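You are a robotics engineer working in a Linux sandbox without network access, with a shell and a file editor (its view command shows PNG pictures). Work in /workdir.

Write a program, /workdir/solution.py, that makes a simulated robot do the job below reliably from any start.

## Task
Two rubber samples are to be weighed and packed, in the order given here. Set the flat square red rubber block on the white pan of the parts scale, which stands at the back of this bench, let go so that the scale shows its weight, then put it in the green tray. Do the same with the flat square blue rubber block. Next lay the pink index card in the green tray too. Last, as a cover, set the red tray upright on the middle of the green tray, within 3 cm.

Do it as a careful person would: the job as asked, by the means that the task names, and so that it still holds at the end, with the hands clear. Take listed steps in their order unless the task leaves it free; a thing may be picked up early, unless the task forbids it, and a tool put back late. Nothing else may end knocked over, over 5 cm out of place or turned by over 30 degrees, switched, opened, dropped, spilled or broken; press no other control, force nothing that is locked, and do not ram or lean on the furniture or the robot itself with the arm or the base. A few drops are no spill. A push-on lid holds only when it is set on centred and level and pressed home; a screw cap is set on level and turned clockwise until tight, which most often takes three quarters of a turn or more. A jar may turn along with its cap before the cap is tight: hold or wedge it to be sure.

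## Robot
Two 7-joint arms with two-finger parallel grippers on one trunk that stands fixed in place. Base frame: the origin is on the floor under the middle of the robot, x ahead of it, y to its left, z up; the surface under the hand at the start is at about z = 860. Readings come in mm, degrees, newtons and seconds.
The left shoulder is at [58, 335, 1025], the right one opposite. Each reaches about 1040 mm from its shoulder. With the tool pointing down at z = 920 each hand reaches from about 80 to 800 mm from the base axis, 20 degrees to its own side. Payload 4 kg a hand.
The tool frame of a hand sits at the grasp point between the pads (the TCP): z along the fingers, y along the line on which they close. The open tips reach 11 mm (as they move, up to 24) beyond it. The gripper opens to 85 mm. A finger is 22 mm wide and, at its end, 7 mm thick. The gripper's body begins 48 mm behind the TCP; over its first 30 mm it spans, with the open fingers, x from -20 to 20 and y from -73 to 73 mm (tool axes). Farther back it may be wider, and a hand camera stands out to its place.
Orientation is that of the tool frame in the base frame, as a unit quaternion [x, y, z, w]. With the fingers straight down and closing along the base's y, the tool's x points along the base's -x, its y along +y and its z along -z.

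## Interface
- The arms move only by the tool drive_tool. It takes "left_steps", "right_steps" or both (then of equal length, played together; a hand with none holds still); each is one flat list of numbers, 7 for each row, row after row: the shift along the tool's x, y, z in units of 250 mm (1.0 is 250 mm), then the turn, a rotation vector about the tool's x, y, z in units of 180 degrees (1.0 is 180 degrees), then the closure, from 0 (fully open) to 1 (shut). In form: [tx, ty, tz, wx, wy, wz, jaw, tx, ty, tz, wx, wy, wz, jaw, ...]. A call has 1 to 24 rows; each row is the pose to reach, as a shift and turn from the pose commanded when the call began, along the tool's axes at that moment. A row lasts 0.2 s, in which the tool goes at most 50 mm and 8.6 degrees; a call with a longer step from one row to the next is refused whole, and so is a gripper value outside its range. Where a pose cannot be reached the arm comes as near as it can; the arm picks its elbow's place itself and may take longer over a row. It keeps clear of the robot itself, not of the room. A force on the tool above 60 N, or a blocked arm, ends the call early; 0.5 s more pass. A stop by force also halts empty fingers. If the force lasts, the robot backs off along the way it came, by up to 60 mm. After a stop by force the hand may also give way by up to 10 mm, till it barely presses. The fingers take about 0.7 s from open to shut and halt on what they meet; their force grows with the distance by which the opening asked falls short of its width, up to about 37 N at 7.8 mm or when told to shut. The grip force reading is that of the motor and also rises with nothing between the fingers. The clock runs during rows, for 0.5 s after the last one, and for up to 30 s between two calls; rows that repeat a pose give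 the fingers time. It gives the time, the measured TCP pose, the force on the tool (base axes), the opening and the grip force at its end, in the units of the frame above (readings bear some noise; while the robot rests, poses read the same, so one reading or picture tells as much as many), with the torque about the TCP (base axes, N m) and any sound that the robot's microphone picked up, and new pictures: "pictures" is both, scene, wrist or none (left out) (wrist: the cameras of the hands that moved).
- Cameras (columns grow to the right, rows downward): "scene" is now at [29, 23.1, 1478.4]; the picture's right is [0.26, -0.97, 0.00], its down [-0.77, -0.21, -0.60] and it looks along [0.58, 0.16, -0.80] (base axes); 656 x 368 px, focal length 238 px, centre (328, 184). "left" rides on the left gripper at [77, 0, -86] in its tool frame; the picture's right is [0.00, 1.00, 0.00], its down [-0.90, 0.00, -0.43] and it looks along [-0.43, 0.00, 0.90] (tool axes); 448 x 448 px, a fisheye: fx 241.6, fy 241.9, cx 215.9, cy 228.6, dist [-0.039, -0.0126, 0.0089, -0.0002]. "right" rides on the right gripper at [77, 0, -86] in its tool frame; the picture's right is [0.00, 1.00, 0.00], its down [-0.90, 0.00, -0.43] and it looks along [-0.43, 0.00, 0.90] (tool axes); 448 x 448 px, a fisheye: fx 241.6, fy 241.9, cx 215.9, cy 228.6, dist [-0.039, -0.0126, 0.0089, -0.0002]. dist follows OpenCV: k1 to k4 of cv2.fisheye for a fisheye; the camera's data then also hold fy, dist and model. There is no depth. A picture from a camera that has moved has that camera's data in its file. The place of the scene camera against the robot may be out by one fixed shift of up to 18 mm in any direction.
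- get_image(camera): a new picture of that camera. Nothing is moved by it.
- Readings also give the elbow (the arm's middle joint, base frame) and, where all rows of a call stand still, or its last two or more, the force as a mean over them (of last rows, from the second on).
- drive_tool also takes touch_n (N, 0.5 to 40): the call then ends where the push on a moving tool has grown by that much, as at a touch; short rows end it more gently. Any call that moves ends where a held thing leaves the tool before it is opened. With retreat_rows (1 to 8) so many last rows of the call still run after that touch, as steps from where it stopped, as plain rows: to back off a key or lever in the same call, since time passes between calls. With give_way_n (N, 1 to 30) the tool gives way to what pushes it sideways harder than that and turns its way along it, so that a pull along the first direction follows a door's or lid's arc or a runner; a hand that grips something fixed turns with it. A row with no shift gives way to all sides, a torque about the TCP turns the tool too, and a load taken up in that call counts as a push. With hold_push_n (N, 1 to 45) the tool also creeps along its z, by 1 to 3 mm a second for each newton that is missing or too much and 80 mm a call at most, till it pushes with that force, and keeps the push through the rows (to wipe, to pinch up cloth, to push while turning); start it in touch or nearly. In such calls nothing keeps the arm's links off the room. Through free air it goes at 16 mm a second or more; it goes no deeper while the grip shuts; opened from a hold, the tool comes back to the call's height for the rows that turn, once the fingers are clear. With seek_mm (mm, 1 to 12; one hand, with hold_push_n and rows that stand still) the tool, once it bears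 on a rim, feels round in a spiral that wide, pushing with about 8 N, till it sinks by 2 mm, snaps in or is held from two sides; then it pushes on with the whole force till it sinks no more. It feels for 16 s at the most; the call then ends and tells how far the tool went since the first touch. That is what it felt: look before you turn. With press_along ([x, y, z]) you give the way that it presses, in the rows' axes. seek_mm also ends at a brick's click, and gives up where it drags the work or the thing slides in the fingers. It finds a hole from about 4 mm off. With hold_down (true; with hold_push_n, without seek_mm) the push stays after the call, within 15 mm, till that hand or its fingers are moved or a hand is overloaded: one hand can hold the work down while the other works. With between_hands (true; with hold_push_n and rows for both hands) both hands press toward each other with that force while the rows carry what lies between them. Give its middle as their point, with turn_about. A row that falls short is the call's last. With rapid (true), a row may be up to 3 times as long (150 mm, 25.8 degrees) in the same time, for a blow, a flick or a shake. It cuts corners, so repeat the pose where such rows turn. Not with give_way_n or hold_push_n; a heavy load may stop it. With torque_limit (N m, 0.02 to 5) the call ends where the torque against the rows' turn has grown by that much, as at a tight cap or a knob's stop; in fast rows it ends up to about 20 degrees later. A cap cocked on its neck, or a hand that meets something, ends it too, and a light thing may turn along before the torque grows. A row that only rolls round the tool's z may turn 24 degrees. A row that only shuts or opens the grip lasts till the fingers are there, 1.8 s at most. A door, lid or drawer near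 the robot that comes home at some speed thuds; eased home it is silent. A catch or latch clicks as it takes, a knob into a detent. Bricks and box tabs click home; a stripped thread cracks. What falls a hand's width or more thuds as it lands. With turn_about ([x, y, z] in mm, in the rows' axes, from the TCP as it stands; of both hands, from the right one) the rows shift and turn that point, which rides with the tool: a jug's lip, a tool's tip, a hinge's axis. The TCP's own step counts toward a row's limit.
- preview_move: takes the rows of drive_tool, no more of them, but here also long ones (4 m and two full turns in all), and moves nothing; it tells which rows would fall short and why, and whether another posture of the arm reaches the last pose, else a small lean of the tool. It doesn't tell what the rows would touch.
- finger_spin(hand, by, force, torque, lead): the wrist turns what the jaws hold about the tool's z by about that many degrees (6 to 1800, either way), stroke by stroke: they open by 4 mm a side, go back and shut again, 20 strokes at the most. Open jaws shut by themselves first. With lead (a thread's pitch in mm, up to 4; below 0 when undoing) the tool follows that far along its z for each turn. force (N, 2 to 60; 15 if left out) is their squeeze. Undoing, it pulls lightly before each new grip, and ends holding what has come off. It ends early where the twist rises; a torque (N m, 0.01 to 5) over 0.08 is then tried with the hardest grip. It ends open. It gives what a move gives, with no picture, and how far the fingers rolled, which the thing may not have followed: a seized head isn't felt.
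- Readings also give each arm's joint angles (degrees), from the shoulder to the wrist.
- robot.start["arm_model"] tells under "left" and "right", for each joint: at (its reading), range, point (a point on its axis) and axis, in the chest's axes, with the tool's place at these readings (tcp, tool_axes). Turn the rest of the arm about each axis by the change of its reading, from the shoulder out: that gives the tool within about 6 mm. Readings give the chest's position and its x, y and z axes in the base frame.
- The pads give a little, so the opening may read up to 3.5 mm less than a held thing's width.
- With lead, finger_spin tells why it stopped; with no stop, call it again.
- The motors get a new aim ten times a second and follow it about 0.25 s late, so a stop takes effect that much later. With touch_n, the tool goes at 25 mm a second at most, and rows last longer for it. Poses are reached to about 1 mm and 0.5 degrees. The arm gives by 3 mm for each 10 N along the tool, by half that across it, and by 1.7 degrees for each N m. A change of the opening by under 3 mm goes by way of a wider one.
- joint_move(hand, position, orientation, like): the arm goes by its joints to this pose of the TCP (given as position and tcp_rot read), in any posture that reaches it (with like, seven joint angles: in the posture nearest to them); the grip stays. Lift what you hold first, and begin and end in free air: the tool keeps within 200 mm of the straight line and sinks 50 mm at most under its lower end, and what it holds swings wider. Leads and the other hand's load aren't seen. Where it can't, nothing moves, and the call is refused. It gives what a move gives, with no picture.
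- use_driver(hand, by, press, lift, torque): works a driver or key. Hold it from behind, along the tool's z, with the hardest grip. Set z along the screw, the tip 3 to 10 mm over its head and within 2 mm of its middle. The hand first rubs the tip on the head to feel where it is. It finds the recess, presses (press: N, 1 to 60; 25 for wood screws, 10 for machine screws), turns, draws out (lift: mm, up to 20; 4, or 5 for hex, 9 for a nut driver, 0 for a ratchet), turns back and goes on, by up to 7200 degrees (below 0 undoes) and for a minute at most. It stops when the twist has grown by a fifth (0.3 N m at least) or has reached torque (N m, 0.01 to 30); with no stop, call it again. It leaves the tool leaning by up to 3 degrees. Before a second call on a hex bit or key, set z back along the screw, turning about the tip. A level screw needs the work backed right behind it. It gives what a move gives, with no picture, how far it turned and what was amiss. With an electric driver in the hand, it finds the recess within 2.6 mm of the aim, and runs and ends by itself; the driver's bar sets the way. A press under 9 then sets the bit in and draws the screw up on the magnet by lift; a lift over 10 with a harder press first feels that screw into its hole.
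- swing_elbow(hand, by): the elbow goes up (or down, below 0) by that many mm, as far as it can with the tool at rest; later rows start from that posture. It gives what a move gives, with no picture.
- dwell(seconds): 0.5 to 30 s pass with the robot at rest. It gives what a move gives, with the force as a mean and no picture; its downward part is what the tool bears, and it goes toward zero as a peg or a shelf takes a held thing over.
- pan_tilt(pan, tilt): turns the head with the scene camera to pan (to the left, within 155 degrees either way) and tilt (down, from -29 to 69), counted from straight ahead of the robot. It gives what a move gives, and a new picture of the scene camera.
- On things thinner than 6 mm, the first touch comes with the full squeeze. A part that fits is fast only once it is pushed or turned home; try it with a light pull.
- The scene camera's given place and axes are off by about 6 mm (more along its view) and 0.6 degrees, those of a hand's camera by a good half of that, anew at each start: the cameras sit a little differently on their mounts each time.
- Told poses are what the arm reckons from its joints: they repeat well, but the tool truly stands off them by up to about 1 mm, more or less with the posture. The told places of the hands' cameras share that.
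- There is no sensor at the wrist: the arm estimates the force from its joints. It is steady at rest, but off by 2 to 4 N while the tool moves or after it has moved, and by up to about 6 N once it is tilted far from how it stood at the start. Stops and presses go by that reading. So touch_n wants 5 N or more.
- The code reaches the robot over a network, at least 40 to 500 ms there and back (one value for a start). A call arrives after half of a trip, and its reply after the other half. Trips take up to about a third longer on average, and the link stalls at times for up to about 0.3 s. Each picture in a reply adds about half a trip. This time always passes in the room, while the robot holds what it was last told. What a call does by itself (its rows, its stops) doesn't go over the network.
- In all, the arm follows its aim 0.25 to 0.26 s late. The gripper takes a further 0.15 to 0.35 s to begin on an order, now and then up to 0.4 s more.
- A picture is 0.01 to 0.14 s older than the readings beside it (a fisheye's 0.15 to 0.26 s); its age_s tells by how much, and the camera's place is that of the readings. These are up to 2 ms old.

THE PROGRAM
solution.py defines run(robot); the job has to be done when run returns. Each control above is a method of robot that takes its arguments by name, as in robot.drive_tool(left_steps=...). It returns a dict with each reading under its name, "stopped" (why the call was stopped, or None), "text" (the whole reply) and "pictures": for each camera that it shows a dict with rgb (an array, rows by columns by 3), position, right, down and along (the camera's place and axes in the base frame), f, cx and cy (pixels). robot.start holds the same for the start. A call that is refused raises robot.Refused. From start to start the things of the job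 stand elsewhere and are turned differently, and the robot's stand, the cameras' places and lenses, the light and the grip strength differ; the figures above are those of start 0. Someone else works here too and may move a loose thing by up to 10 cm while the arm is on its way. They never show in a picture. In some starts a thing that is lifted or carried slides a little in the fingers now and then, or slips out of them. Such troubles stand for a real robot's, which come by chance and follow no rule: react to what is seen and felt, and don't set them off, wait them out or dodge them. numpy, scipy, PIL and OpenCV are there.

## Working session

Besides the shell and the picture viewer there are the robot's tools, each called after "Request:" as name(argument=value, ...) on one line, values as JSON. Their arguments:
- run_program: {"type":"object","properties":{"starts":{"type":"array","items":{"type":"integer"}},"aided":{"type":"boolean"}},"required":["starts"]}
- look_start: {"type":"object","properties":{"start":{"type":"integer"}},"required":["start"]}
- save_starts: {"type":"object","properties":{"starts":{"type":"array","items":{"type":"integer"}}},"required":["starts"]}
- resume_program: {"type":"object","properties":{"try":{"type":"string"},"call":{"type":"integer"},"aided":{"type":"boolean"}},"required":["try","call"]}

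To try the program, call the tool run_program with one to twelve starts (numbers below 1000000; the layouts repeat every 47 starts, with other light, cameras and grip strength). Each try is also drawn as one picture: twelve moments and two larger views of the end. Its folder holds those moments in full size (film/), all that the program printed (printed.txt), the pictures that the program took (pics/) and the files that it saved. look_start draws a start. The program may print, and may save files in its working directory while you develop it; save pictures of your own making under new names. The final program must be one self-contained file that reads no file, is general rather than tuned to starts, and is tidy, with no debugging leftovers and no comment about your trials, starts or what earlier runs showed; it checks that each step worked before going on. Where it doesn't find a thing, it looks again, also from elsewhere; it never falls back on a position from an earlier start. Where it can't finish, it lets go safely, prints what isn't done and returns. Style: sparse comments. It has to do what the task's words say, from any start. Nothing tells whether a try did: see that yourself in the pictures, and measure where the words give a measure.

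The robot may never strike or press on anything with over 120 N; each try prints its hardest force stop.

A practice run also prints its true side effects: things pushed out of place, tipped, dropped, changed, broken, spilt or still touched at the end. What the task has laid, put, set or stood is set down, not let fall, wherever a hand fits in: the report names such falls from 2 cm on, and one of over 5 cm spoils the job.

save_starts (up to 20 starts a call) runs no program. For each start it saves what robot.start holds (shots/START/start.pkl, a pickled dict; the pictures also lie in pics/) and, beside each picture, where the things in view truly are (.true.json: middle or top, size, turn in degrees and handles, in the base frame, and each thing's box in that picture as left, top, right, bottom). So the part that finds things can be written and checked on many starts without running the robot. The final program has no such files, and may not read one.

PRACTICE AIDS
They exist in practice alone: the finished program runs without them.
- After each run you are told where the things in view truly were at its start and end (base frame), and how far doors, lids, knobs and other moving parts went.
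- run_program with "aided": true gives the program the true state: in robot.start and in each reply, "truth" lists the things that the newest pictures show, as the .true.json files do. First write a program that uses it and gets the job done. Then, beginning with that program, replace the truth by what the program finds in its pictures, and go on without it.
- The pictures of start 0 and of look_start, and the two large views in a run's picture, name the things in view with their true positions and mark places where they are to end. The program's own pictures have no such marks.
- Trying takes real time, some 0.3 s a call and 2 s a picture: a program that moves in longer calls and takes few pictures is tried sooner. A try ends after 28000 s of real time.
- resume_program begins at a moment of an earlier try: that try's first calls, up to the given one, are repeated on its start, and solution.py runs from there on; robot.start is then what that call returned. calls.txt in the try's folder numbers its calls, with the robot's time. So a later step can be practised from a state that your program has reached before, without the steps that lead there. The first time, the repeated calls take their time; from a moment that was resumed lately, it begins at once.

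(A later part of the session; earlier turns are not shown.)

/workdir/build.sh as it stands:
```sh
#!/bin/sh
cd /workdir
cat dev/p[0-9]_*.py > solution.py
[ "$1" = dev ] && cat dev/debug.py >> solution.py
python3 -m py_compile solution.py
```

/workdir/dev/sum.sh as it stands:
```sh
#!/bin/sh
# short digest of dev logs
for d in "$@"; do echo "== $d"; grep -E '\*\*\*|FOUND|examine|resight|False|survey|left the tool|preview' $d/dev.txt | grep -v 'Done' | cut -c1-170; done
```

Request:
run_program(starts=[955,956,960,962,963,964], aided=true)

```text
start 955: the program ran to its end; ended at 771 s after 367 calls; force stops 0; side effects: none; picture: runs/022_start955/film.png
truly, at the start (base frame, mm): rubber sample middle [863.0, 181.0, 868.0], turned 135.0 degrees; parts scale pan top [485.0, -255.0, 898.0], turned -180.0 degrees; green parts tray middle [717.0, 75.0, 877.0], turned 69.0 degrees; rubber sample middle [373.0, 114.0, 868.0], turned 91.0 degrees; index card middle [362.0, 221.0, 861.0], turned -97.0 degrees; red parts tray middle [418.0, -42.0, 877.0], turned 24.0 degrees; parts scale power switch middle [358.0, -188.0, 927.0], turned to 44.0 degrees (shut 0.0, open 44.0); parts scale tare button middle [305.0, -189.0, 917.0], slid to -0.0 (shut 0.0, open 3.0); parts scale hold button middle [252.0, -189.0, 917.0], slid to -0.0 (shut 0.0, open 3.0); rubber stamp middle [240.0, 100.0, 899.0], turned -180.0 degrees; nose cone middle [240.0, -84.0, 897.0], turned 177.0 degrees; parts scale load cell middle [485.0, -255.0, 895.0], slid to 0.0 (shut -1.0, open 4.0); parts scale cord middle [296.0, -414.0, 874.0]; servo tester pulse dial middle [693.0, -186.0, 921.0], turned to 0.0 degrees (shut 0.0, open 100.0); parts scale plug middle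 [285.0, -496.0, 960.0], turned 180.0 degrees
truly, at the end (base frame, mm): rubber sample middle [705.0, 45.0, 872.0], turned 85.0 degrees; parts scale pan top [485.0, -255.0, 898.0], turned -180.0 degrees; green parts tray middle [717.0, 75.0, 877.0], turned 69.0 degrees; rubber sample middle [726.0, 102.0, 872.0], turned 144.0 degrees; index card middle [673.0, 94.0, 893.0], turned -111.0 degrees; red parts tray middle [418.0, -42.0, 877.0], turned 24.0 degrees; parts scale plug middle [285.0, -496.0, 960.0], turned 180.0 degrees; servo middle [760.0, -94.0, 878.0], turned 175.0 degrees; servo tester pulse dial middle [693.0, -186.0, 921.0], turned to 0.0 degrees (shut 0.0, open 100.0); servo middle [840.0, -94.0, 878.0], turned -173.0 degrees; servo tester power switch middle [773.0, -179.0, 920.0], turned to -0.0 degrees (shut 0.0, open 44.0); parts scale cord middle [296.0, -414.0, 874.0]; servo middle [920.0, -94.0, 878.0], turned -178.0 degrees; servo tester middle [770.0, -230.0, 920.0], turned 180.0 degrees; parts scale load cell middle [485.0, -255.0, 895.0], slid to -0.0 (shut -1.0, open 4.0); servo tester pointer middle [855.0, -266.0, 918.0], turned to 0.0 degrees (shut -50.0, open 50.0)
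truly, parts that move: parts scale power switch turns from 0 (shut) to 44 (open) degrees: 44 at the start, 44 to 44 on the way, 44 at the end; parts scale tare button slides from 0 (shut) to 3 (open) mm: -0 at the start, -0 to -0 on the way, -0 at the end; parts scale hold button slides from 0 (shut) to 3 (open) mm: -0 at the start, -0 to -0 on the way, -0 at the end; parts scale load cell slides from -1 (shut) to 4 (open) mm: 0 at the start, 0 to 0.3 on the way, -0 at the end; servo tester pulse dial turns from 0 (shut) to 100 (open) degrees: 0 at the start, 0 to 0 on the way, 0 at the end; servo tester power switch turns from 0 (shut) to 44 (open) degrees: -0 at the start, -0 to -0 on the way, -0 at the end; hardness tester zero button slides from 0 (shut) to 3 (open) mm: -0 at the start, -0 to -0 on the way, -0 at the end; hardness tester ram slides from 0 (shut) to 46 (open) mm: 0 at the start, 0 to 0 on the way, 0 at the end
Setback: the blue block slipped out of the fingers.
Setback: the blue block slipped out of the fingers.
Setback: the index card slipped out of the fingers.
Setback: no grasp on the index card is in reach.
Setback: no grasp on the index card is in reach.
Setback: no grasp on the index card is in reach.
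Setback: no grasp on the index card is in reach.
Setback: no grasp on the index card is in reach.
Setback: no grasp on the index card is in reach.
Setback: no grasp on the index card is in reach.
Setback: no grasp on the index card is in reach.
Setback: no grasp on the index card is in reach.
Setback: no grasp on the index card is in reach.
Not done: lay the index card in the green tray; set the red tray on the green tray

start 956: the program ran to its end; ended at 997 s after 533 calls; force stops 0; side effects: index card was let fall 5 cm into its place; picture: runs/022_start956/film.png
truly, at the start (base frame, mm): rubber sample middle [829.0, 194.0, 868.0], turned 3.0 degrees; parts scale pan top [535.0, -255.0, 898.0], turned 180.0 degrees; green parts tray middle [691.0, 235.0, 877.0], turned 93.0 degrees; rubber sample middle [279.0, 271.0, 868.0], turned 32.0 degrees; index card middle [456.0, 229.0, 861.0], turned 75.0 degrees; red parts tray middle [614.0, -22.0, 877.0], turned -169.0 degrees; parts scale power switch middle [408.0, -188.0, 927.0], turned to 44.0 degrees (shut 0.0, open 44.0); parts scale tare button middle [355.0, -189.0, 917.0], slid to -0.0 (shut 0.0, open 3.0); parts scale hold button middle [302.0, -189.0, 917.0], slid to -0.0 (shut 0.0, open 3.0); nose cone middle [290.0, 22.0, 897.0], turned 177.0 degrees; parts scale load cell middle [535.0, -255.0, 895.0], slid to 0.0 (shut -1.0, open 4.0); rubber stamp middle [290.0, 100.0, 899.0], turned 180.0 degrees; servo tester pulse dial middle [743.0, -186.0, 921.0], turned to 0.0 degrees (shut 0.0, open 100.0); servo middle [810.0, 12.0, 878.0], turned 175.0 degrees; servo tester power switch middle [823.0, -180.0, 920.0], turned to -0.0 degrees (shut 0.0, open 44.0); parts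 scale cord middle [345.0, -414.0, 874.0]
truly, at the end (base frame, mm): rubber sample middle [646.0, 190.0, 872.0], turned 175.0 degrees; parts scale pan top [535.0, -255.0, 898.0], turned 180.0 degrees; green parts tray middle [648.0, 224.0, 877.0], turned 85.0 degrees; rubber sample middle [651.0, 256.0, 872.0], turned -4.0 degrees; index card middle [548.0, 195.0, 861.0], turned 85.0 degrees; red parts tray middle [614.0, -22.0, 877.0], turned -169.0 degrees; parts scale plug middle [335.0, -496.0, 960.0], turned 180.0 degrees; rubber stamp middle [290.0, 100.0, 899.0], turned 180.0 degrees; nose cone middle [290.0, 22.0, 897.0], turned 177.0 degrees; servo middle [810.0, 12.0, 878.0], turned 175.0 degrees; parts scale cord middle [345.0, -414.0, 874.0]; parts scale power switch middle [408.0, -188.0, 927.0], turned to 44.0 degrees (shut 0.0, open 44.0); servo middle [890.0, 12.0, 878.0], turned -173.0 degrees; servo tester pulse dial middle [743.0, -186.0, 921.0], turned to 0.0 degrees (shut 0.0, open 100.0); parts scale tare button middle [355.0, -189.0, 917.0], slid to -0.0 (shut 0.0, open 3.0); parts scale load cell middle [535.0, -255.0, 895.0], slid to -0.0 (shut -1.0, open 4.0)
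truly, parts that move: parts scale power switch turns from 0 (shut) to 44 (open) degrees: 44 at the start, 44 to 44 on the way, 44 at the end; parts scale tare button slides from 0 (shut) to 3 (open) mm: -0 at the start, -0 to -0 on the way, -0 at the end; parts scale hold button slides from 0 (shut) to 3 (open) mm: -0 at the start, -0 to -0 on the way, -0 at the end; parts scale load cell slides from -1 (shut) to 4 (open) mm: 0 at the start, 0 to 0.2 on the way, -0 at the end; servo tester pulse dial turns from 0 (shut) to 100 (open) degrees: 0 at the start, 0 to 0 on the way, 0 at the end; servo tester power switch turns from 0 (shut) to 44 (open) degrees: -0 at the start, -0 to -0 on the way, -0 at the end; preparation bench spare motor drawer slides from 0 (shut) to 328 (open) mm: 0 at the start, 0 to 0 on the way, 0 at the end; hardness tester zero button slides from 0 (shut) to 3 (open) mm: -0 at the start, -0 to -0 on the way, -0 at the end
Setback: the red block slipped out of the fingers.
Setback: the red block slipped out of the fingers.
Setback: the blue block slipped out of the fingers.
Setback: the blue block slipped out of the fingers.
Setback: the index card slipped out of the fingers.
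Setback: the index card slipped out of the fingers.
Setback: the fingers did not get hold of the index card.
Setback: the fingers did not get hold of the index card.
Setback: the fingers did not get hold of the index card.
Setback: the fingers did not get hold of the index card.
Setback: the fingers did not get hold of the index card.
Setback: the fingers did not get hold of the index card.
Setback: the fingers did not get hold of the index card.
Setback: the fingers did not get hold of the index card.
Not done: lay the index card in the green tray; set the red tray on the green tray

start 960: the program ran to its end; ended at 565 s after 316 calls; force stops 0; side effects: none; picture: runs/022_start960/film.png
truly, at the start (base frame, mm): rubber sample middle [777.0, 287.0, 868.0], turned 96.0 degrees; parts scale pan top [485.0, -255.0, 898.0], turned 180.0 degrees; green parts tray middle [571.0, 244.0, 877.0], turned -147.0 degrees; rubber sample middle [249.0, 201.0, 868.0], turned -173.0 degrees; index card middle [383.0, 190.0, 861.0], turned 169.0 degrees; red parts tray middle [368.0, 27.0, 877.0], turned -176.0 degrees; parts scale power switch middle [358.0, -188.0, 927.0], turned to 44.0 degrees (shut 0.0, open 44.0); parts scale tare button middle [305.0, -189.0, 917.0], slid to -0.0 (shut 0.0, open 3.0); parts scale load cell middle [485.0, -255.0, 895.0], slid to 0.0 (shut -1.0, open 4.0); parts scale hold button middle [252.0, -189.0, 917.0], slid to -0.0 (shut 0.0, open 3.0); servo tester pulse dial middle [693.0, -186.0, 921.0], turned to 0.0 degrees (shut 0.0, open 100.0); servo middle [706.0, -50.0, 878.0], turned 175.0 degrees; nose cone middle [186.0, -40.0, 897.0], turned 177.0 degrees; rubber stamp middle [240.0, 100.0, 899.0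], turned 180.0 degrees; servo tester power switch middle [773.0, -180.0, 920.0], turned to -0.0 degrees (shut 0.0, open 44.0); servo tester middle [770.0, -230.0, 920.0], turned 180.0 degrees
truly, at the end (base frame, mm): parts scale pan top [485.0, -255.0, 898.0], turned 180.0 degrees; green parts tray middle [571.0, 244.0, 877.0], turned -147.0 degrees; red parts tray middle [572.0, 244.0, 912.0], turned -147.0 degrees; parts scale plug middle [285.0, -496.0, 960.0], turned 180.0 degrees; parts scale cord middle [295.0, -414.0, 874.0]; rubber stamp middle [240.0, 100.0, 899.0], turned 180.0 degrees; preparation bench spare motor drawer middle [480.0, 135.0, 693.0], slid to 0.0 (shut 0.0, open 328.0); servo middle [706.0, -50.0, 878.0], turned 175.0 degrees
truly, parts that move: parts scale power switch turns from 0 (shut) to 44 (open) degrees: 44 at the start, 44 to 44 on the way, 44 at the end; parts scale tare button slides from 0 (shut) to 3 (open) mm: -0 at the start, -0 to -0 on the way, -0 at the end; parts scale load cell slides from -1 (shut) to 4 (open) mm: 0 at the start, 0 to 0.2 on the way, -0 at the end; parts scale hold button slides from 0 (shut) to 3 (open) mm: -0 at the start, -0 to -0 on the way, -0 at the end; servo tester pulse dial turns from 0 (shut) to 100 (open) degrees: 0 at the start, 0 to 0 on the way, 0 at the end; servo tester power switch turns from 0 (shut) to 44 (open) degrees: -0 at the start, -0 to -0 on the way, -0 at the end; preparation bench spare motor drawer slides from 0 (shut) to 328 (open) mm: 0 at the start, 0 to 0 on the way, 0 at the end; hardness tester zero button slides from 0 (shut) to 3 (open) mm: -0 at the start, -0 to -0 on the way, -0 at the end
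Setback: the red block slipped out of the fingers.
Setback: the red block slipped out of the fingers.
Setback: the red block slipped out of the fingers.
Setback: the blue block slipped out of the fingers.
Setback: the red tray slipped out of the fingers.

start 962: the program ran to its end; ended at 733 s after 376 calls; force stops 0; side effects: none; picture: runs/022_start962/film.png
truly, at the start (base frame, mm): rubber sample middle [819.0, 254.0, 868.0], turned 179.0 degrees; parts scale pan top [485.0, -255.0, 898.0], turned 180.0 degrees; green parts tray middle [641.0, 55.0, 877.0], turned -77.0 degrees; rubber sample middle [443.0, 289.0, 868.0], turned -41.0 degrees; index card middle [477.0, 146.0, 861.0], turned -130.0 degrees; red parts tray middle [382.0, -2.0, 877.0], turned 10.0 degrees; parts scale power switch middle [358.0, -188.0, 927.0], turned to 44.0 degrees (shut 0.0, open 44.0); parts scale tare button middle [305.0, -189.0, 917.0], slid to -0.0 (shut 0.0, open 3.0); parts scale load cell middle [485.0, -255.0, 895.0], slid to 0.0 (shut -1.0, open 4.0); parts scale hold button middle [252.0, -189.0, 917.0], slid to -0.0 (shut 0.0, open 3.0); nose cone middle [240.0, -82.0, 897.0], turned 177.0 degrees; servo tester pulse dial middle [693.0, -186.0, 921.0], turned to 0.0 degrees (shut 0.0, open 100.0); rubber stamp middle [240.0, 100.0, 899.0], turned 180.0 degrees; servo middle [760.0, -92.0, 878.0], turned 175.0 degrees; servo tester middle [770.0, -230.0, 920.0], turned 180.0 degrees; parts scale cord middle [295.0, -414.0, 874.0]
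truly, at the end (base frame, mm): parts scale pan top [485.0, -255.0, 898.0], turned 180.0 degrees; green parts tray middle [659.0, 57.0, 877.0], turned -77.0 degrees; red parts tray middle [659.0, 57.0, 912.0], turned -77.0 degrees; parts scale plug middle [285.0, -496.0, 960.0], turned 180.0 degrees; servo middle [760.0, -92.0, 878.0], turned 175.0 degrees; servo tester pulse dial middle [693.0, -186.0, 921.0], turned to 0.0 degrees (shut 0.0, open 100.0); servo middle [840.0, -92.0, 878.0], turned -173.0 degrees; parts scale cord middle [295.0, -414.0, 874.0]; servo tester middle [770.0, -230.0, 920.0], turned 180.0 degrees; parts scale load cell middle [485.0, -255.0, 895.0], slid to -0.0 (shut -1.0, open 4.0); servo middle [920.0, -92.0, 878.0], turned -178.0 degrees; parts scale tare button middle [305.0, -189.0, 917.0], slid to -0.0 (shut 0.0, open 3.0); rubber stamp middle [240.0, 100.0, 899.0], turned 180.0 degrees; nose cone middle [240.0, -82.0, 897.0], turned 177.0 degrees
truly, parts that move: parts scale power switch turns from 0 (shut) to 44 (open) degrees: 44 at the start, 44 to 44 on the way, 44 at the end; parts scale tare button slides from 0 (shut) to 3 (open) mm: -0 at the start, -0 to -0 on the way, -0 at the end; parts scale load cell slides from -1 (shut) to 4 (open) mm: 0 at the start, 0 to 0.2 on the way, -0 at the end; parts scale hold button slides from 0 (shut) to 3 (open) mm: -0 at the start, -0 to -0 on the way, -0 at the end; servo tester pulse dial turns from 0 (shut) to 100 (open) degrees: 0 at the start, 0 to 0 on the way, 0 at the end; servo tester power switch turns from 0 (shut) to 44 (open) degrees: -0 at the start, -0 to -0 on the way, -0 at the end; hardness tester zero button slides from 0 (shut) to 3 (open) mm: -0 at the start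, -0 to -0 on the way, -0 at the end; hardness tester ram slides from 0 (shut) to 46 (open) mm: 0 at the start, 0 to 0 on the way, 0 at the end
Setback: the red block slipped out of the fingers.
Setback: the red block slipped out of the fingers.
Setback: the blue block slipped out of the fingers.
Setback: the blue block slipped out of the fingers.
Setback: the arm was stopped on its way (out of reach).
Setback: the red tray slipped out of the fingers.
Setback: the red tray slipped out of the fingers.

start 963: the program ran to its end; ended at 987 s after 409 calls; force stops 0; side effects: rubber tipped; rubber sample was let fall 4 cm into its place; picture: runs/022_start963/film.png
truly, at the start (base frame, mm): rubber sample middle [815.0, 259.0, 868.0], turned -63.0 degrees; parts scale pan top [485.0, -255.0, 898.0], turned 180.0 degrees; green parts tray middle [608.0, 173.0, 877.0], turned -27.0 degrees; rubber sample middle [320.0, 266.0, 868.0], turned -27.0 degrees; index card middle [434.0, 148.0, 861.0], turned 149.0 degrees; red parts tray middle [364.0, 28.0, 877.0], turned -93.0 degrees; parts scale power switch middle [358.0, -188.0, 927.0], turned to 44.0 degrees (shut 0.0, open 44.0); parts scale tare button middle [305.0, -189.0, 917.0], slid to -0.0 (shut 0.0, open 3.0); parts scale load cell middle [485.0, -255.0, 895.0], slid to 0.0 (shut -1.0, open 4.0); parts scale hold button middle [252.0, -189.0, 917.0], slid to -0.0 (shut 0.0, open 3.0); nose cone middle [240.0, 1.0, 897.0], turned 177.0 degrees; servo tester pulse dial middle [693.0, -186.0, 921.0], turned to 0.0 degrees (shut 0.0, open 100.0); rubber stamp middle [240.0, 100.0, 899.0], turned 180.0 degrees; servo tester power switch middle [773.0, -180.0, 920.0], turned to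 -0.0 degrees (shut 0.0, open 44.0); servo middle [760.0, -9.0, 878.0], turned 175.0 degrees; servo tester middle [770.0, -230.0, 920.0], turned 180.0 degrees
truly, at the end (base frame, mm): rubber sample middle [638.0, 169.0, 872.0], turned 60.0 degrees; parts scale pan top [485.0, -255.0, 898.0], turned 180.0 degrees; green parts tray middle [590.0, 185.0, 877.0], turned -30.0 degrees; rubber sample middle [320.0, 266.0, 868.0], turned -27.0 degrees; index card middle [434.0, 148.0, 861.0], turned 149.0 degrees; red parts tray middle [364.0, 28.0, 877.0], turned -93.0 degrees; parts scale plug middle [285.0, -496.0, 960.0], turned 180.0 degrees; servo middle [760.0, -9.0, 878.0], turned 175.0 degrees; servo middle [840.0, -9.0, 878.0], turned -173.0 degrees; parts scale cord middle [295.0, -414.0, 874.0]; servo middle [920.0, -9.0, 878.0], turned -178.0 degrees; servo tester pulse dial middle [693.0, -186.0, 921.0], turned to 0.0 degrees (shut 0.0, open 100.0)
truly, parts that move: parts scale power switch turns from 0 (shut) to 44 (open) degrees: 44 at the start, 44 to 44 on the way, 44 at the end; parts scale tare button slides from 0 (shut) to 3 (open) mm: -0 at the start, -0 to -0 on the way, -0 at the end; parts scale load cell slides from -1 (shut) to 4 (open) mm: 0 at the start, 0 to 0.2 on the way, -0 at the end; parts scale hold button slides from 0 (shut) to 3 (open) mm: -0 at the start, -0 to -0 on the way, -0 at the end; servo tester pulse dial turns from 0 (shut) to 100 (open) degrees: 0 at the start, 0 to 0 on the way, 0 at the end; servo tester power switch turns from 0 (shut) to 44 (open) degrees: -0 at the start, -0 to -0 on the way, -0 at the end; hardness tester zero button slides from 0 (shut) to 3 (open) mm: -0 at the start, -0 to -0 on the way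, -0 at the end; hardness tester ram slides from 0 (shut) to 46 (open) mm: 0 at the start, 0 to 0 on the way, 0 at the end
Setback: the red block slipped out of the fingers.
Setback: the red block slipped out of the fingers.
Setback: the fingers did not get hold of the red block.
Setback: the fingers did not get hold of the red block.
Setback: the fingers did not get hold of the red block.
Setback: the fingers did not get hold of the red block.
Setback: the fingers did not get hold of the red block.
Setback: the fingers did not get hold of the red block.
Setback: the fingers did not get hold of the red block.
Setback: the fingers did not get hold of the red block.
Setback: the fingers did not get hold of the red block.
Setback: the fingers did not get hold of the red block.
Not done: put the red block in the green tray; weigh the blue block; put the blue block in the green tray; lay the index card in the green tray; set the red tray on the green tray

start 964: the program ran to its end; ended at 823 s after 443 calls; force stops 0; side effects: none; picture: runs/022_start964/film.png
truly, at the start (base frame, mm): rubber sample middle [607.0, 79.0, 868.0], turned 144.0 degrees; parts scale pan top [485.0, -255.0, 898.0], turned 180.0 degrees; green parts tray middle [625.0, 251.0, 877.0], turned 120.0 degrees; rubber sample middle [326.0, 141.0, 868.0], turned -143.0 degrees; index card middle [455.0, 213.0, 861.0], turned 67.0 degrees; red parts tray middle [383.0, 7.0, 877.0], turned -155.0 degrees; parts scale power switch middle [358.0, -188.0, 927.0], turned to 44.0 degrees (shut 0.0, open 44.0); parts scale tare button middle [305.0, -189.0, 917.0], slid to -0.0 (shut 0.0, open 3.0); parts scale load cell middle [485.0, -255.0, 895.0], slid to 0.0 (shut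 -1.0, open 4.0); parts scale hold button middle [252.0, -189.0, 917.0], slid to -0.0 (shut 0.0, open 3.0); servo tester pulse dial middle [693.0, -186.0, 921.0], turned to 0.0 degrees (shut 0.0, open 100.0); nose cone middle [240.0, -12.0, 897.0], turned 177.0 degrees; rubber stamp middle [240.0, 100.0, 899.0], turned 180.0 degrees; servo tester power switch middle [773.0, -180.0, 920.0], turned to -0.0 degrees (shut 0.0, open 44.0); servo tester middle [770.0, -230.0, 920.0], turned 180.0 degrees; servo middle [760.0, -22.0, 878.0], turned 175.0 degrees
truly, at the end (base frame, mm): parts scale pan top [485.0, -255.0, 898.0], turned 180.0 degrees; green parts tray middle [625.0, 251.0, 877.0], turned 120.0 degrees; red parts tray middle [625.0, 251.0, 912.0], turned 120.0 degrees; parts scale plug middle [285.0, -496.0, 960.0], turned 180.0 degrees; parts scale cord middle [295.0, -414.0, 874.0]; servo middle [760.0, -22.0, 878.0], turned 175.0 degrees; servo middle [840.0, -22.0, 878.0], turned -173.0 degrees; servo middle [920.0, -22.0, 878.0], turned -178.0 degrees
truly, parts that move: parts scale power switch turns from 0 (shut) to 44 (open) degrees: 44 at the start, 44 to 44 on the way, 44 at the end; parts scale tare button slides from 0 (shut) to 3 (open) mm: -0 at the start, -0 to -0 on the way, -0 at the end; parts scale load cell slides from -1 (shut) to 4 (open) mm: 0 at the start, 0 to 0.3 on the way, -0 at the end; parts scale hold button slides from 0 (shut) to 3 (open) mm: -0 at the start, -0 to -0 on the way, -0 at the end; servo tester pulse dial turns from 0 (shut) to 100 (open) degrees: 0 at the start, 0 to 0 on the way, 0 at the end; servo tester power switch turns from 0 (shut) to 44 (open) degrees: -0 at the start, -0 to -0 on the way, -0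 at the end; hardness tester zero button slides from 0 (shut) to 3 (open) mm: -0 at the start, -0 to -0 on the way, -0 at the end; hardness tester ram slides from 0 (shut) to 46 (open) mm: 0 at the start, 0 to 0 on the way, 0 at the end
Setback: the red block slipped out of the fingers.
Setback: the blue block slipped out of the fingers.
Setback: the blue block slipped out of the fingers.
Setback: the arm was stopped on its way (out of reach).
Setback: the red tray slipped out of the fingers.
```

```bash
cd /workdir && ./build.sh && dev/sum.sh runs/022_start955 runs/022_start956 | grep -v survey | head -90
```

```text
== runs/022_start955
  47.2 #22 track red block False (862.0,182.0,860.0 y44.5 t0.0) err [-27. -53.   0.] yaw 0.5 truetilt 0
  54.0 #27 track red block False (862.0,182.0,860.0 y44.5 t0.0) err [-27. -53.   0.] yaw 0.5 truetilt 0
  73.7 #36 examine red block [888. 235.] score 0.75 (887.4,236.2,858.9 y44.3 t1.9)
  73.7 #36 FOUND red block (887.9,236.1,860.0 y43.9 t0.0) up 1.00 err [-1.1  1.1  0. ] yaw -0.1 truetilt 0
 122.6 #62 *** FALSIFIED green tray (631.6,74.2,860.0 y75.5 t0.0) by 85
 150.9 #77 track green tray False (631.6,74.2,860.0 y75.5 t0.0) err [-85.4  -0.8   0.5] yaw 6.5 truetilt 0
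 150.9 #78 resight green tray (716.1,76.6,860.0 y69.3 t0.0) err [-0.9  1.6  0.5] yaw 0.3 truetilt 0
 198.7 #107 *** FORCED DROP blue block (479.8,80.5,903.2 y-7.8 t1.4) opening 0.0
 199.9 #108 *** Setback: the blue block slipped out of the fingers.
 221.8 #118 examine blue block [408. 104.] score 0.71 (405.9,105.4,860.1 y2.1 t1.8)
 221.8 #118 FOUND blue block (406.0,105.2,860.0 y1.8 t0.0) up 1.00 err [0.  0.2 0. ] yaw -0.2 truetilt 0
 294.3 #159 *** FORCED DROP blue block (560.6,-45.7,909.5 y1.5 t4.2) opening 0.0
 295.6 #160 *** Setback: the blue block slipped out of the fingers.
 317.4 #170 examine blue block [ 563. -106.] score 0.73 (562.6,-105.4,858.7 y75.4 t1.9)
 317.4 #170 FOUND blue block (562.1,-105.6,874.7 y75.4 t1.9) up -1.00 err [-0.6  1.5 -1.3] yaw 0.4 truetilt 180
 386.9 #203 examine blue block [542.  41.] score 0.71 (551.4,46.8,882.4 y-36.8 t89.6)
 393.8 #205 FOUND blue block (551.4,46.8,882.4 y-36.8 t89.6) up 0.01 err [-0.3  1.4  0.5] yaw 0.2 truetilt 90
 525.7 #273 *** FORCED DROP index card (715.9,75.7,910.1 y69.2 t1.8) opening 66.6
 526.9 #274 *** Setback: the index card slipped out of the fingers.
 551.8 #285 examine index card [663.  99.] score 0.77 (673.1,95.0,895.3 y69.3 t19.8)
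 551.8 #285 FOUND index card (673.1,95.0,895.3 y69.3 t19.8) up 0.94 err [0.4 0.9 3.2] yaw 0.3 truetilt 21
 551.8 #285 *** Setback: no grasp on the index card is in reach.
 575.9 #294 examine index card [665.  97.] score 0.77 (673.0,94.9,895.1 y68.9 t19.6)
 575.9 #294 FOUND index card (673.0,94.9,895.1 y68.9 t19.6) up 0.94 err [0.3 0.8 3.1] yaw -0.1 truetilt 21
 575.9 #294 *** Setback: no grasp on the index card is in reach.
 599.7 #303 examine index card [666.  97.] score 0.78 (672.9,94.9,894.5 y-111.0 t18.7)
 599.7 #303 FOUND index card (672.9,94.9,894.5 y-111.0 t18.7) up 0.95 err [0.2 0.8 2.5] yaw -0.0 truetilt 21
 599.7 #303 *** Setback: no grasp on the index card is in reach.
 623.4 #312 examine index card [665.  97.] score 0.78 (672.7,94.7,894.3 y-111.1 t19.3)
 623.4 #312 FOUND index card (672.7,94.7,894.3 y-111.1 t19.3) up 0.94 err [0.  0.6 2.2] yaw -0.1 truetilt 21
 623.4 #312 *** Setback: no grasp on the index card is in reach.
 647.3 #321 examine index card [665.  97.] score 0.78 (672.8,94.6,894.6 y-111.1 t18.0)
 647.3 #321 FOUND index card (672.8,94.6,894.6 y-111.1 t18.0) up 0.95 err [0.1 0.5 2.5] yaw -0.1 truetilt 21
 647.3 #321 *** Setback: no grasp on the index card is in reach.
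 670.5 #330 examine index card [666.  98.] score 0.78 (673.0,95.2,894.6 y68.9 t19.1)
 670.5 #330 FOUND index card (673.0,95.2,894.6 y68.9 t19.1) up 0.94 err [0.3 1.1 2.5] yaw -0.1 truetilt 21
 670.5 #330 *** Setback: no grasp on the index card is in reach.
 693.9 #339 examine index card [665.  98.] score 0.79 (673.2,95.0,895.1 y69.2 t18.9)
 693.9 #339 FOUND index card (673.2,95.0,895.1 y69.2 t18.9) up 0.95 err [0.5 0.9 3.1] yaw 0.2 truetilt 21
 693.9 #339 *** Setback: no grasp on the index card is in reach.
 717.8 #348 examine index card [665.  98.] score 0.78 (672.9,95.1,894.8 y69.3 t18.0)
 717.8 #348 FOUND index card (672.9,95.1,894.8 y69.3 t18.0) up 0.95 err [0.2 1.  2.8] yaw 0.3 truetilt 21
 717.8 #348 *** Setback: no grasp on the index card is in reach.
 741.8 #357 examine index card [665.  97.] score 0.78 (673.0,94.8,894.8 y69.0 t19.3)
 741.8 #357 FOUND index card (673.0,94.8,894.8 y69.0 t19.3) up 0.94 err [0.3 0.7 2.8] yaw 0.0 truetilt 21
 741.8 #357 *** Setback: no grasp on the index card is in reach.
 765.5 #366 examine index card [665.  98.] score 0.78 (672.5,95.0,894.4 y-110.8 t18.6)
 765.5 #366 FOUND index card (672.5,95.0,894.4 y-110.8 t18.6) up 0.95 err [-0.2  0.9  2.3] yaw 0.2 truetilt 21
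 765.5 #366 *** Setback: no grasp on the index card is in reach.
 771.0 #367 *** Not done: lay the index card in the green tray; set the red tray on the green tray
== runs/022_start956
  31.4 #16 *** FALSIFIED red block (754.9,134.8,860.0 y15.7 t0.0) by 95
  44.1 #20 track red block False (754.9,134.8,860.0 y15.7 t0.0) err [-74.1 -59.2   0. ] yaw 12.7 truetilt 0
  63.6 #29 track green tray False (691.3,236.0,860.0 y92.7 t0.0) err [0.3 1.  0.5] yaw -0.3 truetilt 0
  63.6 #29 examine red block [829. 194.] score 0.44 (828.6,193.9,858.6 y-177.0 t4.8)
  82.1 #36 examine red block [812.  17.] score 0.27 (808.2,20.7,872.4 y123.3 t89.0)
 101.3 #43 examine red block [651. -48.] score 0.11 (753.9,-149.5,878.4 y-173.6 t58.2)
 119.8 #50 examine red block [ 820. -220.] score 0.26 (926.2,-248.9,877.7 y-92.3 t37.3)
 143.1 #58 examine red block [ 704. -153.] score 0.16 (674.3,-78.6,876.3 y19.3 t72.5)
 176.5 #70 FOUND red block (829.1,194.3,860.0 y-177.2 t0.0) up 1.00 err [0.1 0.3 0. ] yaw -0.2 truetilt 0
 189.7 #77 track red block False (828.9,194.3,860.0 y-177.4 t0.0) err [21.9 74.3  0. ] yaw 6.6 truetilt 0
 196.8 #82 track red block False (828.9,194.3,860.0 y-177.4 t0.0) err [21.9 74.3  0. ] yaw 6.6 truetilt 0
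 215.9 #91 examine red block [807. 122.] score 0.72 (806.8,120.8,859.4 y176.8 t3.8)
 215.9 #91 FOUND red block (806.9,121.1,860.0 y175.9 t0.0) up 1.00 err [-0.1  1.1  0. ] yaw -0.1 truetilt 0
 282.2 #132 *** FORCED DROP red block (673.1,-147.5,912.9 y125.6 t0.8) opening 0.0
 283.4 #133 *** Setback: the red block slipped out of the fingers.
 303.3 #143 examine red block [611. -23.] score 0.17 (680.5,-10.2,882.9 y102.0 t89.9)
 322.6 #150 examine red block [ 716. -284.] score 0.26 (685.4,-277.5,902.4 y90.8 t83.6)
 341.2 #157 examine red block [ 565. -258.] score 0.80 (575.6,-233.5,898.5 y-42.8 t3.5)
 341.2 #157 FOUND red block (576.1,-233.6,898.0 y-44.0 t0.0) up 1.00 err [0.1 0.4 0. ] yaw -0.0 truetilt 0
 371.9 #174 *** FORCED DROP red block (707.0,177.2,909.7 y-85.1 t0.4) opening 0.0
 373.1 #175 *** Setback: the red block slipped out of the fingers.
 395.6 #185 examine red block [737.  68.] score 0.74 (736.8,66.5,858.9 y9.1 t4.2)
 395.6 #185 FOUND red block (737.4,66.6,860.0 y9.3 t0.0) up 1.00 err [0.4 0.6 0. ] yaw 0.3 truetilt 0
 467.0 #227 *** FORCED DROP blue block (504.0,-103.8,903.0 y67.0 t1.0) opening 0.0
 468.2 #228 *** Setback: the blue block slipped out of the fingers.
 492.5 #239 examine blue block [478. -28.] score 0.75 (476.1,-26.1,858.9 y60.3 t1.4)
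 492.5 #239 FOUND blue block (476.8,-26.2,860.0 y61.2 t0.0) up 1.00 err [0.8 0.8 0. ] yaw 0.2 truetilt 0
 520.4 #255 *** FORCED DROP blue block (535.7,-144.5,911.9 y54.9 t0.5) opening 0.0
 521.5 #256 *** Setback: the blue block slipped out of the fingers.
 541.5 #266 examine blue block [492. -58.] score 0.73 (489.4,-55.9,858.3 y-31.8 t1.3)
 541.5 #266 FOUND blue block (490.4,-56.6,860.0 y-31.9 t0.0) up 1.00 err [1.4 0.4 0. ] yaw 0.1 truetilt 0
 580.2 #290 *** FALSIFIED green tray (597.3,249.7,860.0 y103.4 t0.0) by 95
 609.2 #306 resight green tray (691.5,235.9,860.0 y92.9 t0.0) err [0.5 0.9 0.5] yaw -0.1 truetilt 0
 625.3 #317 *** FALSIFIED index card (445.5,175.7,860.0 y88.1 t0.0) by 56
 625.3 #317 *** FALSIFIED green tray (741.1,278.3,860.0 y103.5 t0.0) by 65
 632.4 #321 resight index card (456.9,230.7,860.0 y75.3 t0.0) err [0.9 1.7 0. ] yaw 0.3 truetilt 0
 678.9 #354 *** FORCED DROP index card (565.6,152.8,908.8 y95.0 t0.4) opening 66.3
 680.1 #355 *** Setback: the index card slipped out of the fingers.
```

```bash
cd /workdir && awk '/FORCED/{c++} c>=2' runs/022_start963/dev.txt | cut -c1-190 | head -50; grep -B8 -A3 "arm was stopped" runs/022_start962/dev.txt runs/022_start964/dev.txt -h | cut -c1-220
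```

```text
 179.1 #91 *** FORCED DROP red block (637.6,157.9,909.2 y154.0 t0.3) opening 0.0
 180.3 #92 *** Setback: the red block slipped out of the fingers.
 201.4 #102 track green tray True (608.4,171.9,860.0 y153.5 t0.0) err [ 0.4 -1.1  0.5] yaw 0.5 truetilt 0
 201.4 #102 examine red block [653. 163.] score 0.74 (651.8,163.0,864.3 y-120.2 t4.2)
 201.4 #102 FOUND red block (653.0,163.1,880.2 y-120.2 t4.2) up -1.00 err [ 0.4 -1.   0.3] yaw 1.8 truetilt 180
 201.4 #102    ranked 0 []
 201.4 #102    ranked 54 [np.float64(32.8), np.float64(33.7), np.float64(34.4)]
 201.4 #103 grasp red block (657.3,169.1,891.2 y62.0 t35.1) open 66 detour  cost 0.0 cpu 4.0
 213.8 #106 track red block True (652.8,162.6,880.4 y-121.8 t1.3) err [ 0.7 -1.4  0.4] yaw 0.2 truetilt 180
 217.8 #108 track red block True (653.0,162.7,880.3 y-121.8 t2.4) err [ 0.7 -1.3  0.3] yaw 0.2 truetilt 180
 223.9 #111 lower ends -0.5 [-0.2, 0.2, 1.7] [1.8, 66.1, 1.0, 32.5, -29.1, 100.3, -60.4]
 233.4 #114 *** Setback: the fingers did not get hold of the red block.
 256.8 #124 track green tray True (603.7,179.5,860.0 y149.2 t0.0) err [-0.3 -1.5  0.5] yaw 0.2 truetilt 0
 256.8 #124 examine red block [649. 164.] score 0.67 (649.2,164.2,862.3 y58.7 t9.1)
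 256.8 #124 FOUND red block (650.7,162.2,878.1 y58.7 t9.1) up -0.99 err [-0.1 -0.8 -1.8] yaw -0.3 truetilt 180
 256.8 #124    ranked 0 []
 256.8 #124    ranked 76 [np.float64(28.4), np.float64(29.3), np.float64(30.7)]
 256.8 #125 grasp red block (655.7,167.1,890.1 y63.7 t29.2) open 66 detour  cost 0.0 cpu 4.4
 269.9 #128 track red block True (651.5,162.3,880.5 y58.2 t8.3) err [ 0.5 -1.2  0.6] yaw -0.8 truetilt 180
 274.0 #130 track red block False (651.5,162.3,880.5 y58.2 t8.3) err [ 0.5 -1.2  0.6] yaw -0.8 truetilt 180
 277.0 #131    ranked 0 []
 277.0 #131    ranked 98 [np.float64(27.9), np.float64(28.8), np.float64(29.8)]
 277.0 #132 grasp red block (649.6,155.8,893.3 y-126.3 t29.1) open 66 detour  cost 0.0 cpu 5.8
 295.9 #137 track red block True (651.5,162.9,880.3 y60.0 t6.6) err [ 0.6 -0.8  0.4] yaw 1.0 truetilt 180
 299.9 #139 track red block True (650.5,163.5,881.2 y59.2 t0.9) err [ 0.4 -0.4  1.2] yaw 0.2 truetilt 180
 302.8 #140    ranked 0 []
 302.8 #140    ranked 48 [np.float64(26.9), np.float64(27.6), np.float64(27.8)]
 302.8 #141 grasp red block (653.9,168.9,892.6 y59.5 t28.0) open 66 detour  cost 0.0 cpu 3.3
 319.1 #146 track red block True (651.1,162.4,880.4 y57.9 t6.0) err [ 0.4 -1.2  0.5] yaw -1.1 truetilt 180
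 323.2 #148 track red block True (650.9,162.8,879.4 y57.9 t5.3) err [ 0.2 -1.  -0.6] yaw -1.1 truetilt 180
 328.9 #151 lower ends -0.0 [-0.9, 2.4, 1.4] [5.2, 67.1, 8.8, 28.8, -32.1, 104.1, -61.6]
 338.5 #154 *** Setback: the fingers did not get hold of the red block.
 361.5 #164 track green tray True (601.9,180.4,860.0 y149.3 t0.0) err [-0.1 -0.6  0.5] yaw 0.3 truetilt 0
 361.5 #164 examine red block [647. 165.] score 0.67 (647.2,164.4,862.7 y-31.0 t9.5)
 361.5 #164 FOUND red block (649.5,163.1,878.5 y-31.0 t9.5) up -0.99 err [-0.7 -0.3 -1.4] yaw -0.0 truetilt 180
 361.5 #164    ranked 0 []
 361.5 #164    ranked 45 [np.float64(28.2), np.float64(28.3), np.float64(28.4)]
 361.5 #165 grasp red block (647.3,155.3,891.5 y-127.6 t36.1) open 66 detour  cost 0.0 cpu 2.4
 378.7 #169 track red block True (649.3,163.7,880.3 y-29.8 t6.0) err [-0.4  0.1  0.4] yaw 1.2 truetilt 180
 382.6 #171 track red block True (648.4,164.2,881.2 y-30.6 t0.6) err [-0.6  0.2  1.2] yaw 0.4 truetilt 180
 385.6 #172    ranked 0 []
 385.6 #172    ranked 31 [np.float64(26.9), np.float64(27.7), np.float64(27.7)]
 385.6 #173 grasp red block (651.8,169.6,892.8 y59.7 t28.0) open 66 detour  cost 0.0 cpu 2.6
 401.2 #178 track red block True (649.4,163.2,879.3 y-31.6 t6.8) err [-0.4 -0.4 -0.7] yaw -0.6 truetilt 180
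 405.2 #180 track red block False (649.4,163.2,879.3 y-31.6 t6.8) err [-0.4 -0.4 -0.7] yaw -0.6 truetilt 180
 408.3 #181    ranked 0 []
 408.3 #181    ranked 58 [np.float64(27.6), np.float64(28.4), np.float64(28.7)]
 408.3 #182 grasp red block (654.0,167.7,891.9 y62.0 t28.7) open 66 detour  cost 0.0 cpu 3.3
 415.8 #185 track red block True (649.9,163.1,880.0 y-31.8 t8.5) err [-0.1 -0.3  0.1] yaw -0.8 truetilt 180
 419.8 #187 track red block True (649.6,162.9,880.1 y-32.1 t7.9) err [-0.3 -0.4  0.2] yaw -1.1 truetilt 180
 492.6 #254 hold index card (548.9,72.0,905.8 y97.7 t3.9) err [0.9 1.9 1.8] yaw -0.3 truetilt 4 open 75.5
 492.6 #254 track green tray False (548.9,71.9,860.0 y97.8 t0.0) err [-93.1  16.9   0.5] yaw -5.2 truetilt 0
 492.6 #255 route [541. 124. 913.  98.] [ 545.   96. 1004.] [ 549.   72. 1060.  152.] top 1060 cpu 0.1
 498.0 #257 hold index card (595.4,48.0,1053.1 y151.7 t3.7) err [0.4 1.  1. ] yaw -0.3 truetilt 4 open 75.5
 498.0 #257 route [ 548.   73. 1060.  152.] [ 554.   66. 1060.] [ 560.   60. 1080.  215.] top 1080 cpu 0.1
 503.5 #259 hold index card (604.7,91.2,1084.9 y-144.5 t11.8) err [0.5 1.2 1.9] yaw 0.5 truetilt 12 open 75.5
 503.5 #259 route [ 560.   60. 1080.  215.] [ 894.  -16. 1025.] [1037. -327. 1025.   96.] top 1080 cpu 0.3
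 508.9 #261    stop None [973.4, -89.8, 1025.2] [1.2, 1.5, 0.1] 75.5 ['left hand out of reach, approached as far as the arm can: row 2 (row 2: joint 4 at its end (1 is at the shoulder); short by 24.0 mm and 6.0 degrees)'
 510.1 #261 *** Setback: the arm was stopped on its way (out of reach).
 510.1 #261 route [ 973.  -90. 1025.  159.] [725. 124. 925.] [476. 338. 894.  90.] top 1025 cpu 0.3
 523.4 #265 lower ends -1.6 [0.8, 2.5, 2.2] [-26.6, 32.4, -35.6, 106.2, 23.0, 48.8, 69.4]
 535.5 #271 FOUND green tray (643.1,56.5,860.0 y103.1 t0.0) up 1.00 err [1.1 1.5 0.5] yaw 0.1 truetilt 0
--
 432.2 #231 placement (542.5,57.9,891.6 y-15.3 t56.7) thing (552.0,56.0,882.0 y-63.2 t90.0) cpu 0.3
 432.2 #232 placement (542.5,57.9,891.6 y-15.3 t56.7) thing (552.0,56.0,882.0 y-63.2 t90.0) cpu 0.3
 432.2 #232 route [545.  63. 920. 127.] [544.  60. 935.] [543.  58. 922. 167.] top 935 cpu 0.2
 438.1 #234 hold blue block (551.5,55.0,911.9 y102.6 t89.9) err [-0.6 -0.4 -2.1] yaw 21.6 truetilt 88 open 44.8
 438.1 #235 placement (543.1,58.5,891.3 y-15.3 t56.5) thing (552.0,56.0,882.0 y-49.6 t90.0) cpu 0.3
 442.1 #238    stop stopped in row 7 (left hand): the force on the tool changed by as much as was asked; the commanded pose now li [543.4, 58.5, 890.6] [0.4, 1.9, 0.2] 44.8 []
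 444.1 #238 lower ends -0.7 [0.4, 1.9, 0.2] [25.0, 39.1, -26.0, 129.7, -47.4, -56.5, 28.2]
 456.4 #245    stop None [557.0, 57.3, 989.1] [0.2, -0.1, 0.3] 85.0 ['left hand out of reach, approached as far as the arm can: row 9 (row 9: joint 6, 7 at its end (1 is at the shoulder); short by 2.0 mm and 4.0 degrees)
 459.5 #245 *** Setback: the arm was stopped on its way (out of reach).
 459.5 #246    stop None [554.6, 57.6, 1003.4] [1.3, -0.1, 0.1] 85.0 ['left hand out of reach, approached as far as the arm can: row 2 (row 2: joint 6, 7 at its end (1 is at the shoulder); short by 16.0 mm and 0.0 degree
 496.1 #257 examine blue block [561.  58.] score 0.66 (570.2,54.6,881.0 y-41.5 t88.3)
 503.4 #259 FOUND blue block (554.4,57.0,881.5 y-41.5 t88.3) up -0.03 err [ 0.3 -0.2 -0.7] yaw -33.5 truetilt 90
```

```bash
cd /workdir && awk '/678.9 #354/{c=1} c' runs/022_start956/dev.txt | cut -c1-200 | head -64; grep -n -A3 "^11[1-3] " runs/022_start963/joints.txt | head -5; sed -n 108,116p runs/022_start963/calls.txt | cut -c1-200
```

```text
 678.9 #354 *** FORCED DROP index card (565.6,152.8,908.8 y95.0 t0.4) opening 66.3
 680.1 #355 *** Setback: the index card slipped out of the fingers.
 688.1 #359 resight green tray (691.5,235.8,860.0 y92.7 t0.0) err [0.5 0.8 0.5] yaw -0.3 truetilt 0
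 688.1 #359 FOUND index card (491.4,216.7,860.0 y90.8 t0.0) up 1.00 err [-0.6  0.7  0. ] yaw -0.2 truetilt 0
 688.1 #359    ranked 0 []
 688.1 #359    ranked 5 [np.float64(1.6), np.float64(2.5), np.float64(2.6)]
 688.1 #360 grasp index card (491.4,216.7,874.6 y-89.2 t0.0) open 85.0 detour flush cost 0.0 cpu 0.3
 695.0 #363 track index card True (492.4,216.6,860.0 y90.8 t0.0) err [0.4 0.6 0. ] yaw -0.2 truetilt 0
 698.0 #365 track index card True (492.6,216.9,860.0 y90.9 t0.0) err [0.6 0.9 0. ] yaw -0.1 truetilt 0
 700.6 #368    stop stopped in row 10 (left hand): the force on the tool changed by as much as was asked; the commanded pose now l [492.4, 216.2, 870.5] [1.3, 0.5, 0.7] 85.1 []
 703.2 #368 lower ends -4.1 [1.3, 0.5, 0.7] [-7.5, 34.9, -33.4, 100.3, 23.6, 52.1, 53.1]
 704.8 #370 placement (490.3,285.8,874.4 y-90.0 t0.2) thing (490.0,287.0,860.0 y90.0 t0.0) cpu 0.1
 704.8 #370 route [493. 216. 874.  91.] [492. 251. 888.] [490. 286. 882.  90.] top 888 cpu 0.1
 714.4 #376 track index card True (491.5,286.2,860.0 y90.4 t0.0) err [0.5 0.2 0. ] yaw 0.4 truetilt 0
 714.4 #376    ranked 16 [np.float64(7.9), np.float64(8.2), np.float64(8.8)]
 714.4 #377 grasp index card (491.1,339.2,864.6 y-89.6 t0.0) open 85.0   cost 4.0 cpu 0.3
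 719.1 #380 track index card True (491.3,286.5,860.0 y90.4 t0.0) err [0.3 0.5 0. ] yaw 0.4 truetilt 0
 722.1 #382 track index card True (491.1,286.4,860.0 y90.4 t0.0) err [0.1 0.4 0. ] yaw 0.4 truetilt 0
 727.1 #385 lower ends -0.3 [1.1, 0.2, 1.8] [-23.4, 33.7, -32.4, 103.8, 22.9, 49.6, 69.6]
 731.0 #388 hold index card (491.5,286.0,891.6 y90.2 t0.5) err [0.5 1.  1.6] yaw 0.2 truetilt 0 open 75.6
 731.0 #389 placement (687.8,288.7,883.2 y-87.1 t0.2) thing (691.5,235.8,880.0 y92.7 t0.0) cpu 0.1
 731.0 #389 route [490. 339. 895.  90.] [569. 235. 919.] [688. 289. 913.  93.] top 919 cpu 0.2
 738.1 #392 *** FORCED DROP index card (692.4,236.4,909.9 y92.7 t0.3) opening 66.3
 739.2 #393 *** Setback: the index card slipped out of the fingers.
 761.6 #403 track green tray True (691.7,235.4,860.0 y92.8 t0.0) err [0.7 0.4 0.5] yaw -0.2 truetilt 0
 761.6 #403 examine index card [602. 195.] score 0.65 (594.9,193.1,862.0 y-87.7 t0.8)
 761.6 #403 FOUND index card (594.9,193.1,860.0 y-87.7 t0.0) up 1.00 err [0.9 0.1 0. ] yaw -0.7 truetilt 0
 761.6 #403    ranked 0 []
 761.6 #403    ranked 2 [np.float64(89.0), np.float64(91.0)]
 761.6 #404 grasp index card (596.6,152.0,876.5 y-87.7 t12.0) open 85.0 detour flush cost 41.1 cpu 0.2
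 774.0 #408 track index card True (594.5,193.9,860.0 y-87.2 t0.0) err [0.5 0.9 0. ] yaw -0.2 truetilt 0
 777.0 #410 track index card True (594.3,194.6,860.0 y-87.2 t0.0) err [0.3 1.6 0. ] yaw -0.2 truetilt 0
 778.6 #412    stop stopped in row 3 (left hand): the force on the tool changed by as much as was asked; the commanded pose now li [598.2, 152.1, 901.8] [-0.1, -1.3, 0.7] 86.5 []
 779.9 #413    stop stopped in row 4 (left hand): the force on the tool changed by as much as was asked; the commanded pose now li [599.1, 152.3, 901.8] [0.3, 0.1, 1.9] 86.5 []
 781.2 #413 lower ends 25.3 [0.3, 0.1, 1.9] [10.3, 48.4, -29.5, 66.6, 32.8, 77.8, 45.8]
 784.1 #415 *** Setback: the fingers did not get hold of the index card.
 792.1 #419 FOUND index card (588.4,193.3,860.0 y93.0 t0.0) up 1.00 err [-0.6  0.3  0. ] yaw 1.0 truetilt 0
 792.1 #419    ranked 0 []
 792.1 #419    ranked 5 [np.float64(12.0), np.float64(12.6), np.float64(13.2)]
 792.1 #420 grasp index card (589.0,181.3,874.6 y-87.0 t0.0) open 85.0 detour flush cost 1.0 cpu 0.3
 799.3 #423 track index card True (589.3,194.0,860.0 y92.5 t0.0) err [0.3 1.  0. ] yaw 0.5 truetilt 0
 802.3 #425 track index card True (589.3,193.9,860.0 y92.5 t0.0) err [0.3 0.9 0. ] yaw 0.5 truetilt 0
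 804.9 #428    stop stopped in row 9 (left hand): the force on the tool changed by as much as was asked; the commanded pose now li [591.5, 181.8, 873.8] [1.7, -0.4, -0.1] 85.1 []
 807.2 #428 lower ends -0.8 [1.7, -0.4, -0.1] [-1.8, 45.9, -32.9, 77.9, 26.3, 63.5, 52.6]
 812.9 #431 *** Setback: the fingers did not get hold of the index card.
 820.9 #435 FOUND index card (585.0,193.3,860.0 y93.1 t0.0) up 1.00 err [-1.   0.3  0. ] yaw 1.1 truetilt 0
 820.9 #435    ranked 0 []
 820.9 #435    ranked 6 [np.float64(85.6), np.float64(86.0), np.float64(86.7)]
 820.9 #436 grasp index card (585.0,193.3,874.6 y-86.9 t0.0) open 85.0 detour flush cost 0.0 cpu 0.3
 828.1 #439 track index card True (586.1,193.8,860.0 y92.3 t0.0) err [0.1 0.8 0. ] yaw 0.3 truetilt 0
 831.1 #441 track index card True (586.2,193.9,860.0 y92.2 t0.0) err [0.2 0.9 0. ] yaw 0.2 truetilt 0
 833.7 #444    stop stopped in row 8 (left hand): the force on the tool changed by as much as was asked; the commanded pose now li [586.7, 194.1, 874.1] [1.3, 0.6, 0.8] 84.7 []
 835.8 #444 lower ends -0.5 [1.3, 0.6, 0.8] [-3.1, 45.0, -32.4, 79.5, 25.4, 62.6, 54.6]
 841.3 #447 *** Setback: the fingers did not get hold of the index card.
 849.2 #451 FOUND index card (578.7,194.7,860.0 y90.0 t0.0) up 1.00 err [-0.3  0.7  0. ] yaw 1.0 truetilt 0
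 849.2 #451    ranked 0 []
 849.2 #451    ranked 5 [np.float64(43.6), np.float64(44.4), np.float64(47.9)]
 849.2 #452 grasp index card (578.7,206.7,874.6 y-90.0 t0.0) open 85.0 detour flush cost 1.0 cpu 0.3
 856.4 #455 track index card True (579.5,195.1,860.0 y89.6 t0.0) err [0.5 1.1 0. ] yaw 0.6 truetilt 0
 859.4 #457 track index card True (579.7,195.1,860.0 y89.6 t0.0) err [0.7 1.1 0. ] yaw 0.6 truetilt 0
 862.0 #460    stop stopped in row 8 (left hand): the force on the tool changed by as much as was asked; the commanded pose now li [579.9, 207.1, 873.6] [0.6, 0.4, 2.2] 85.1 []
 864.2 #460 lower ends -1.0 [0.6, 0.4, 2.2] [-4.7, 43.5, -32.2, 82.5, 25.2, 60.5, 57.5]
 869.7 #463 *** Setback: the fingers did not get hold of the index card.
 877.9 #467 resight green tray (673.5,231.6,860.0 y89.6 t0.0) err [0.5 0.6 0.5] yaw 0.6 truetilt 0
99:111 drive_tool [657.1, 168.4, 891.0] [1.8, 66.1, 1.0, 32.5, -29.1, 100.3, -60.4] [445.1, 324.0, 1194.9]
100:112 drive_tool [657.2, 168.4, 891.2] [1.7, 66.5, 0.9, 31.7, -29.2, 101.0, -60.8] [445.9, 324.0, 1192.9]
101:113 drive_tool [657.2, 168.4, 891.2] [1.7, 66.5, 0.9, 31.7, -29.2, 101.0, -60.8] [445.9, 324.0, 1192.9]
102-114 drive_tool [659.8, 166.7, 941.1] [1.7, 66.5, 0.4, 22.7, -30.0, 108.8, -65.6] [445.9, 324.0, 1192.9]
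103-115 drive_tool [660.2, 166.9, 1001.5] [1.5, 63.8, -0.3, 17.0, -30.7, 113.6, -68.8] [437.0, 325.0, 1211.0]
108 217.8 s drive_tool
109 220.3 s drive_tool
110 221.8 s drive_tool
111 223.9 s drive_tool
112 229.9 s drive_tool
113 231.6 s drive_tool
114 233.4 s drive_tool
115 235.3 s drive_tool
116 237.0 s drive_tool
```

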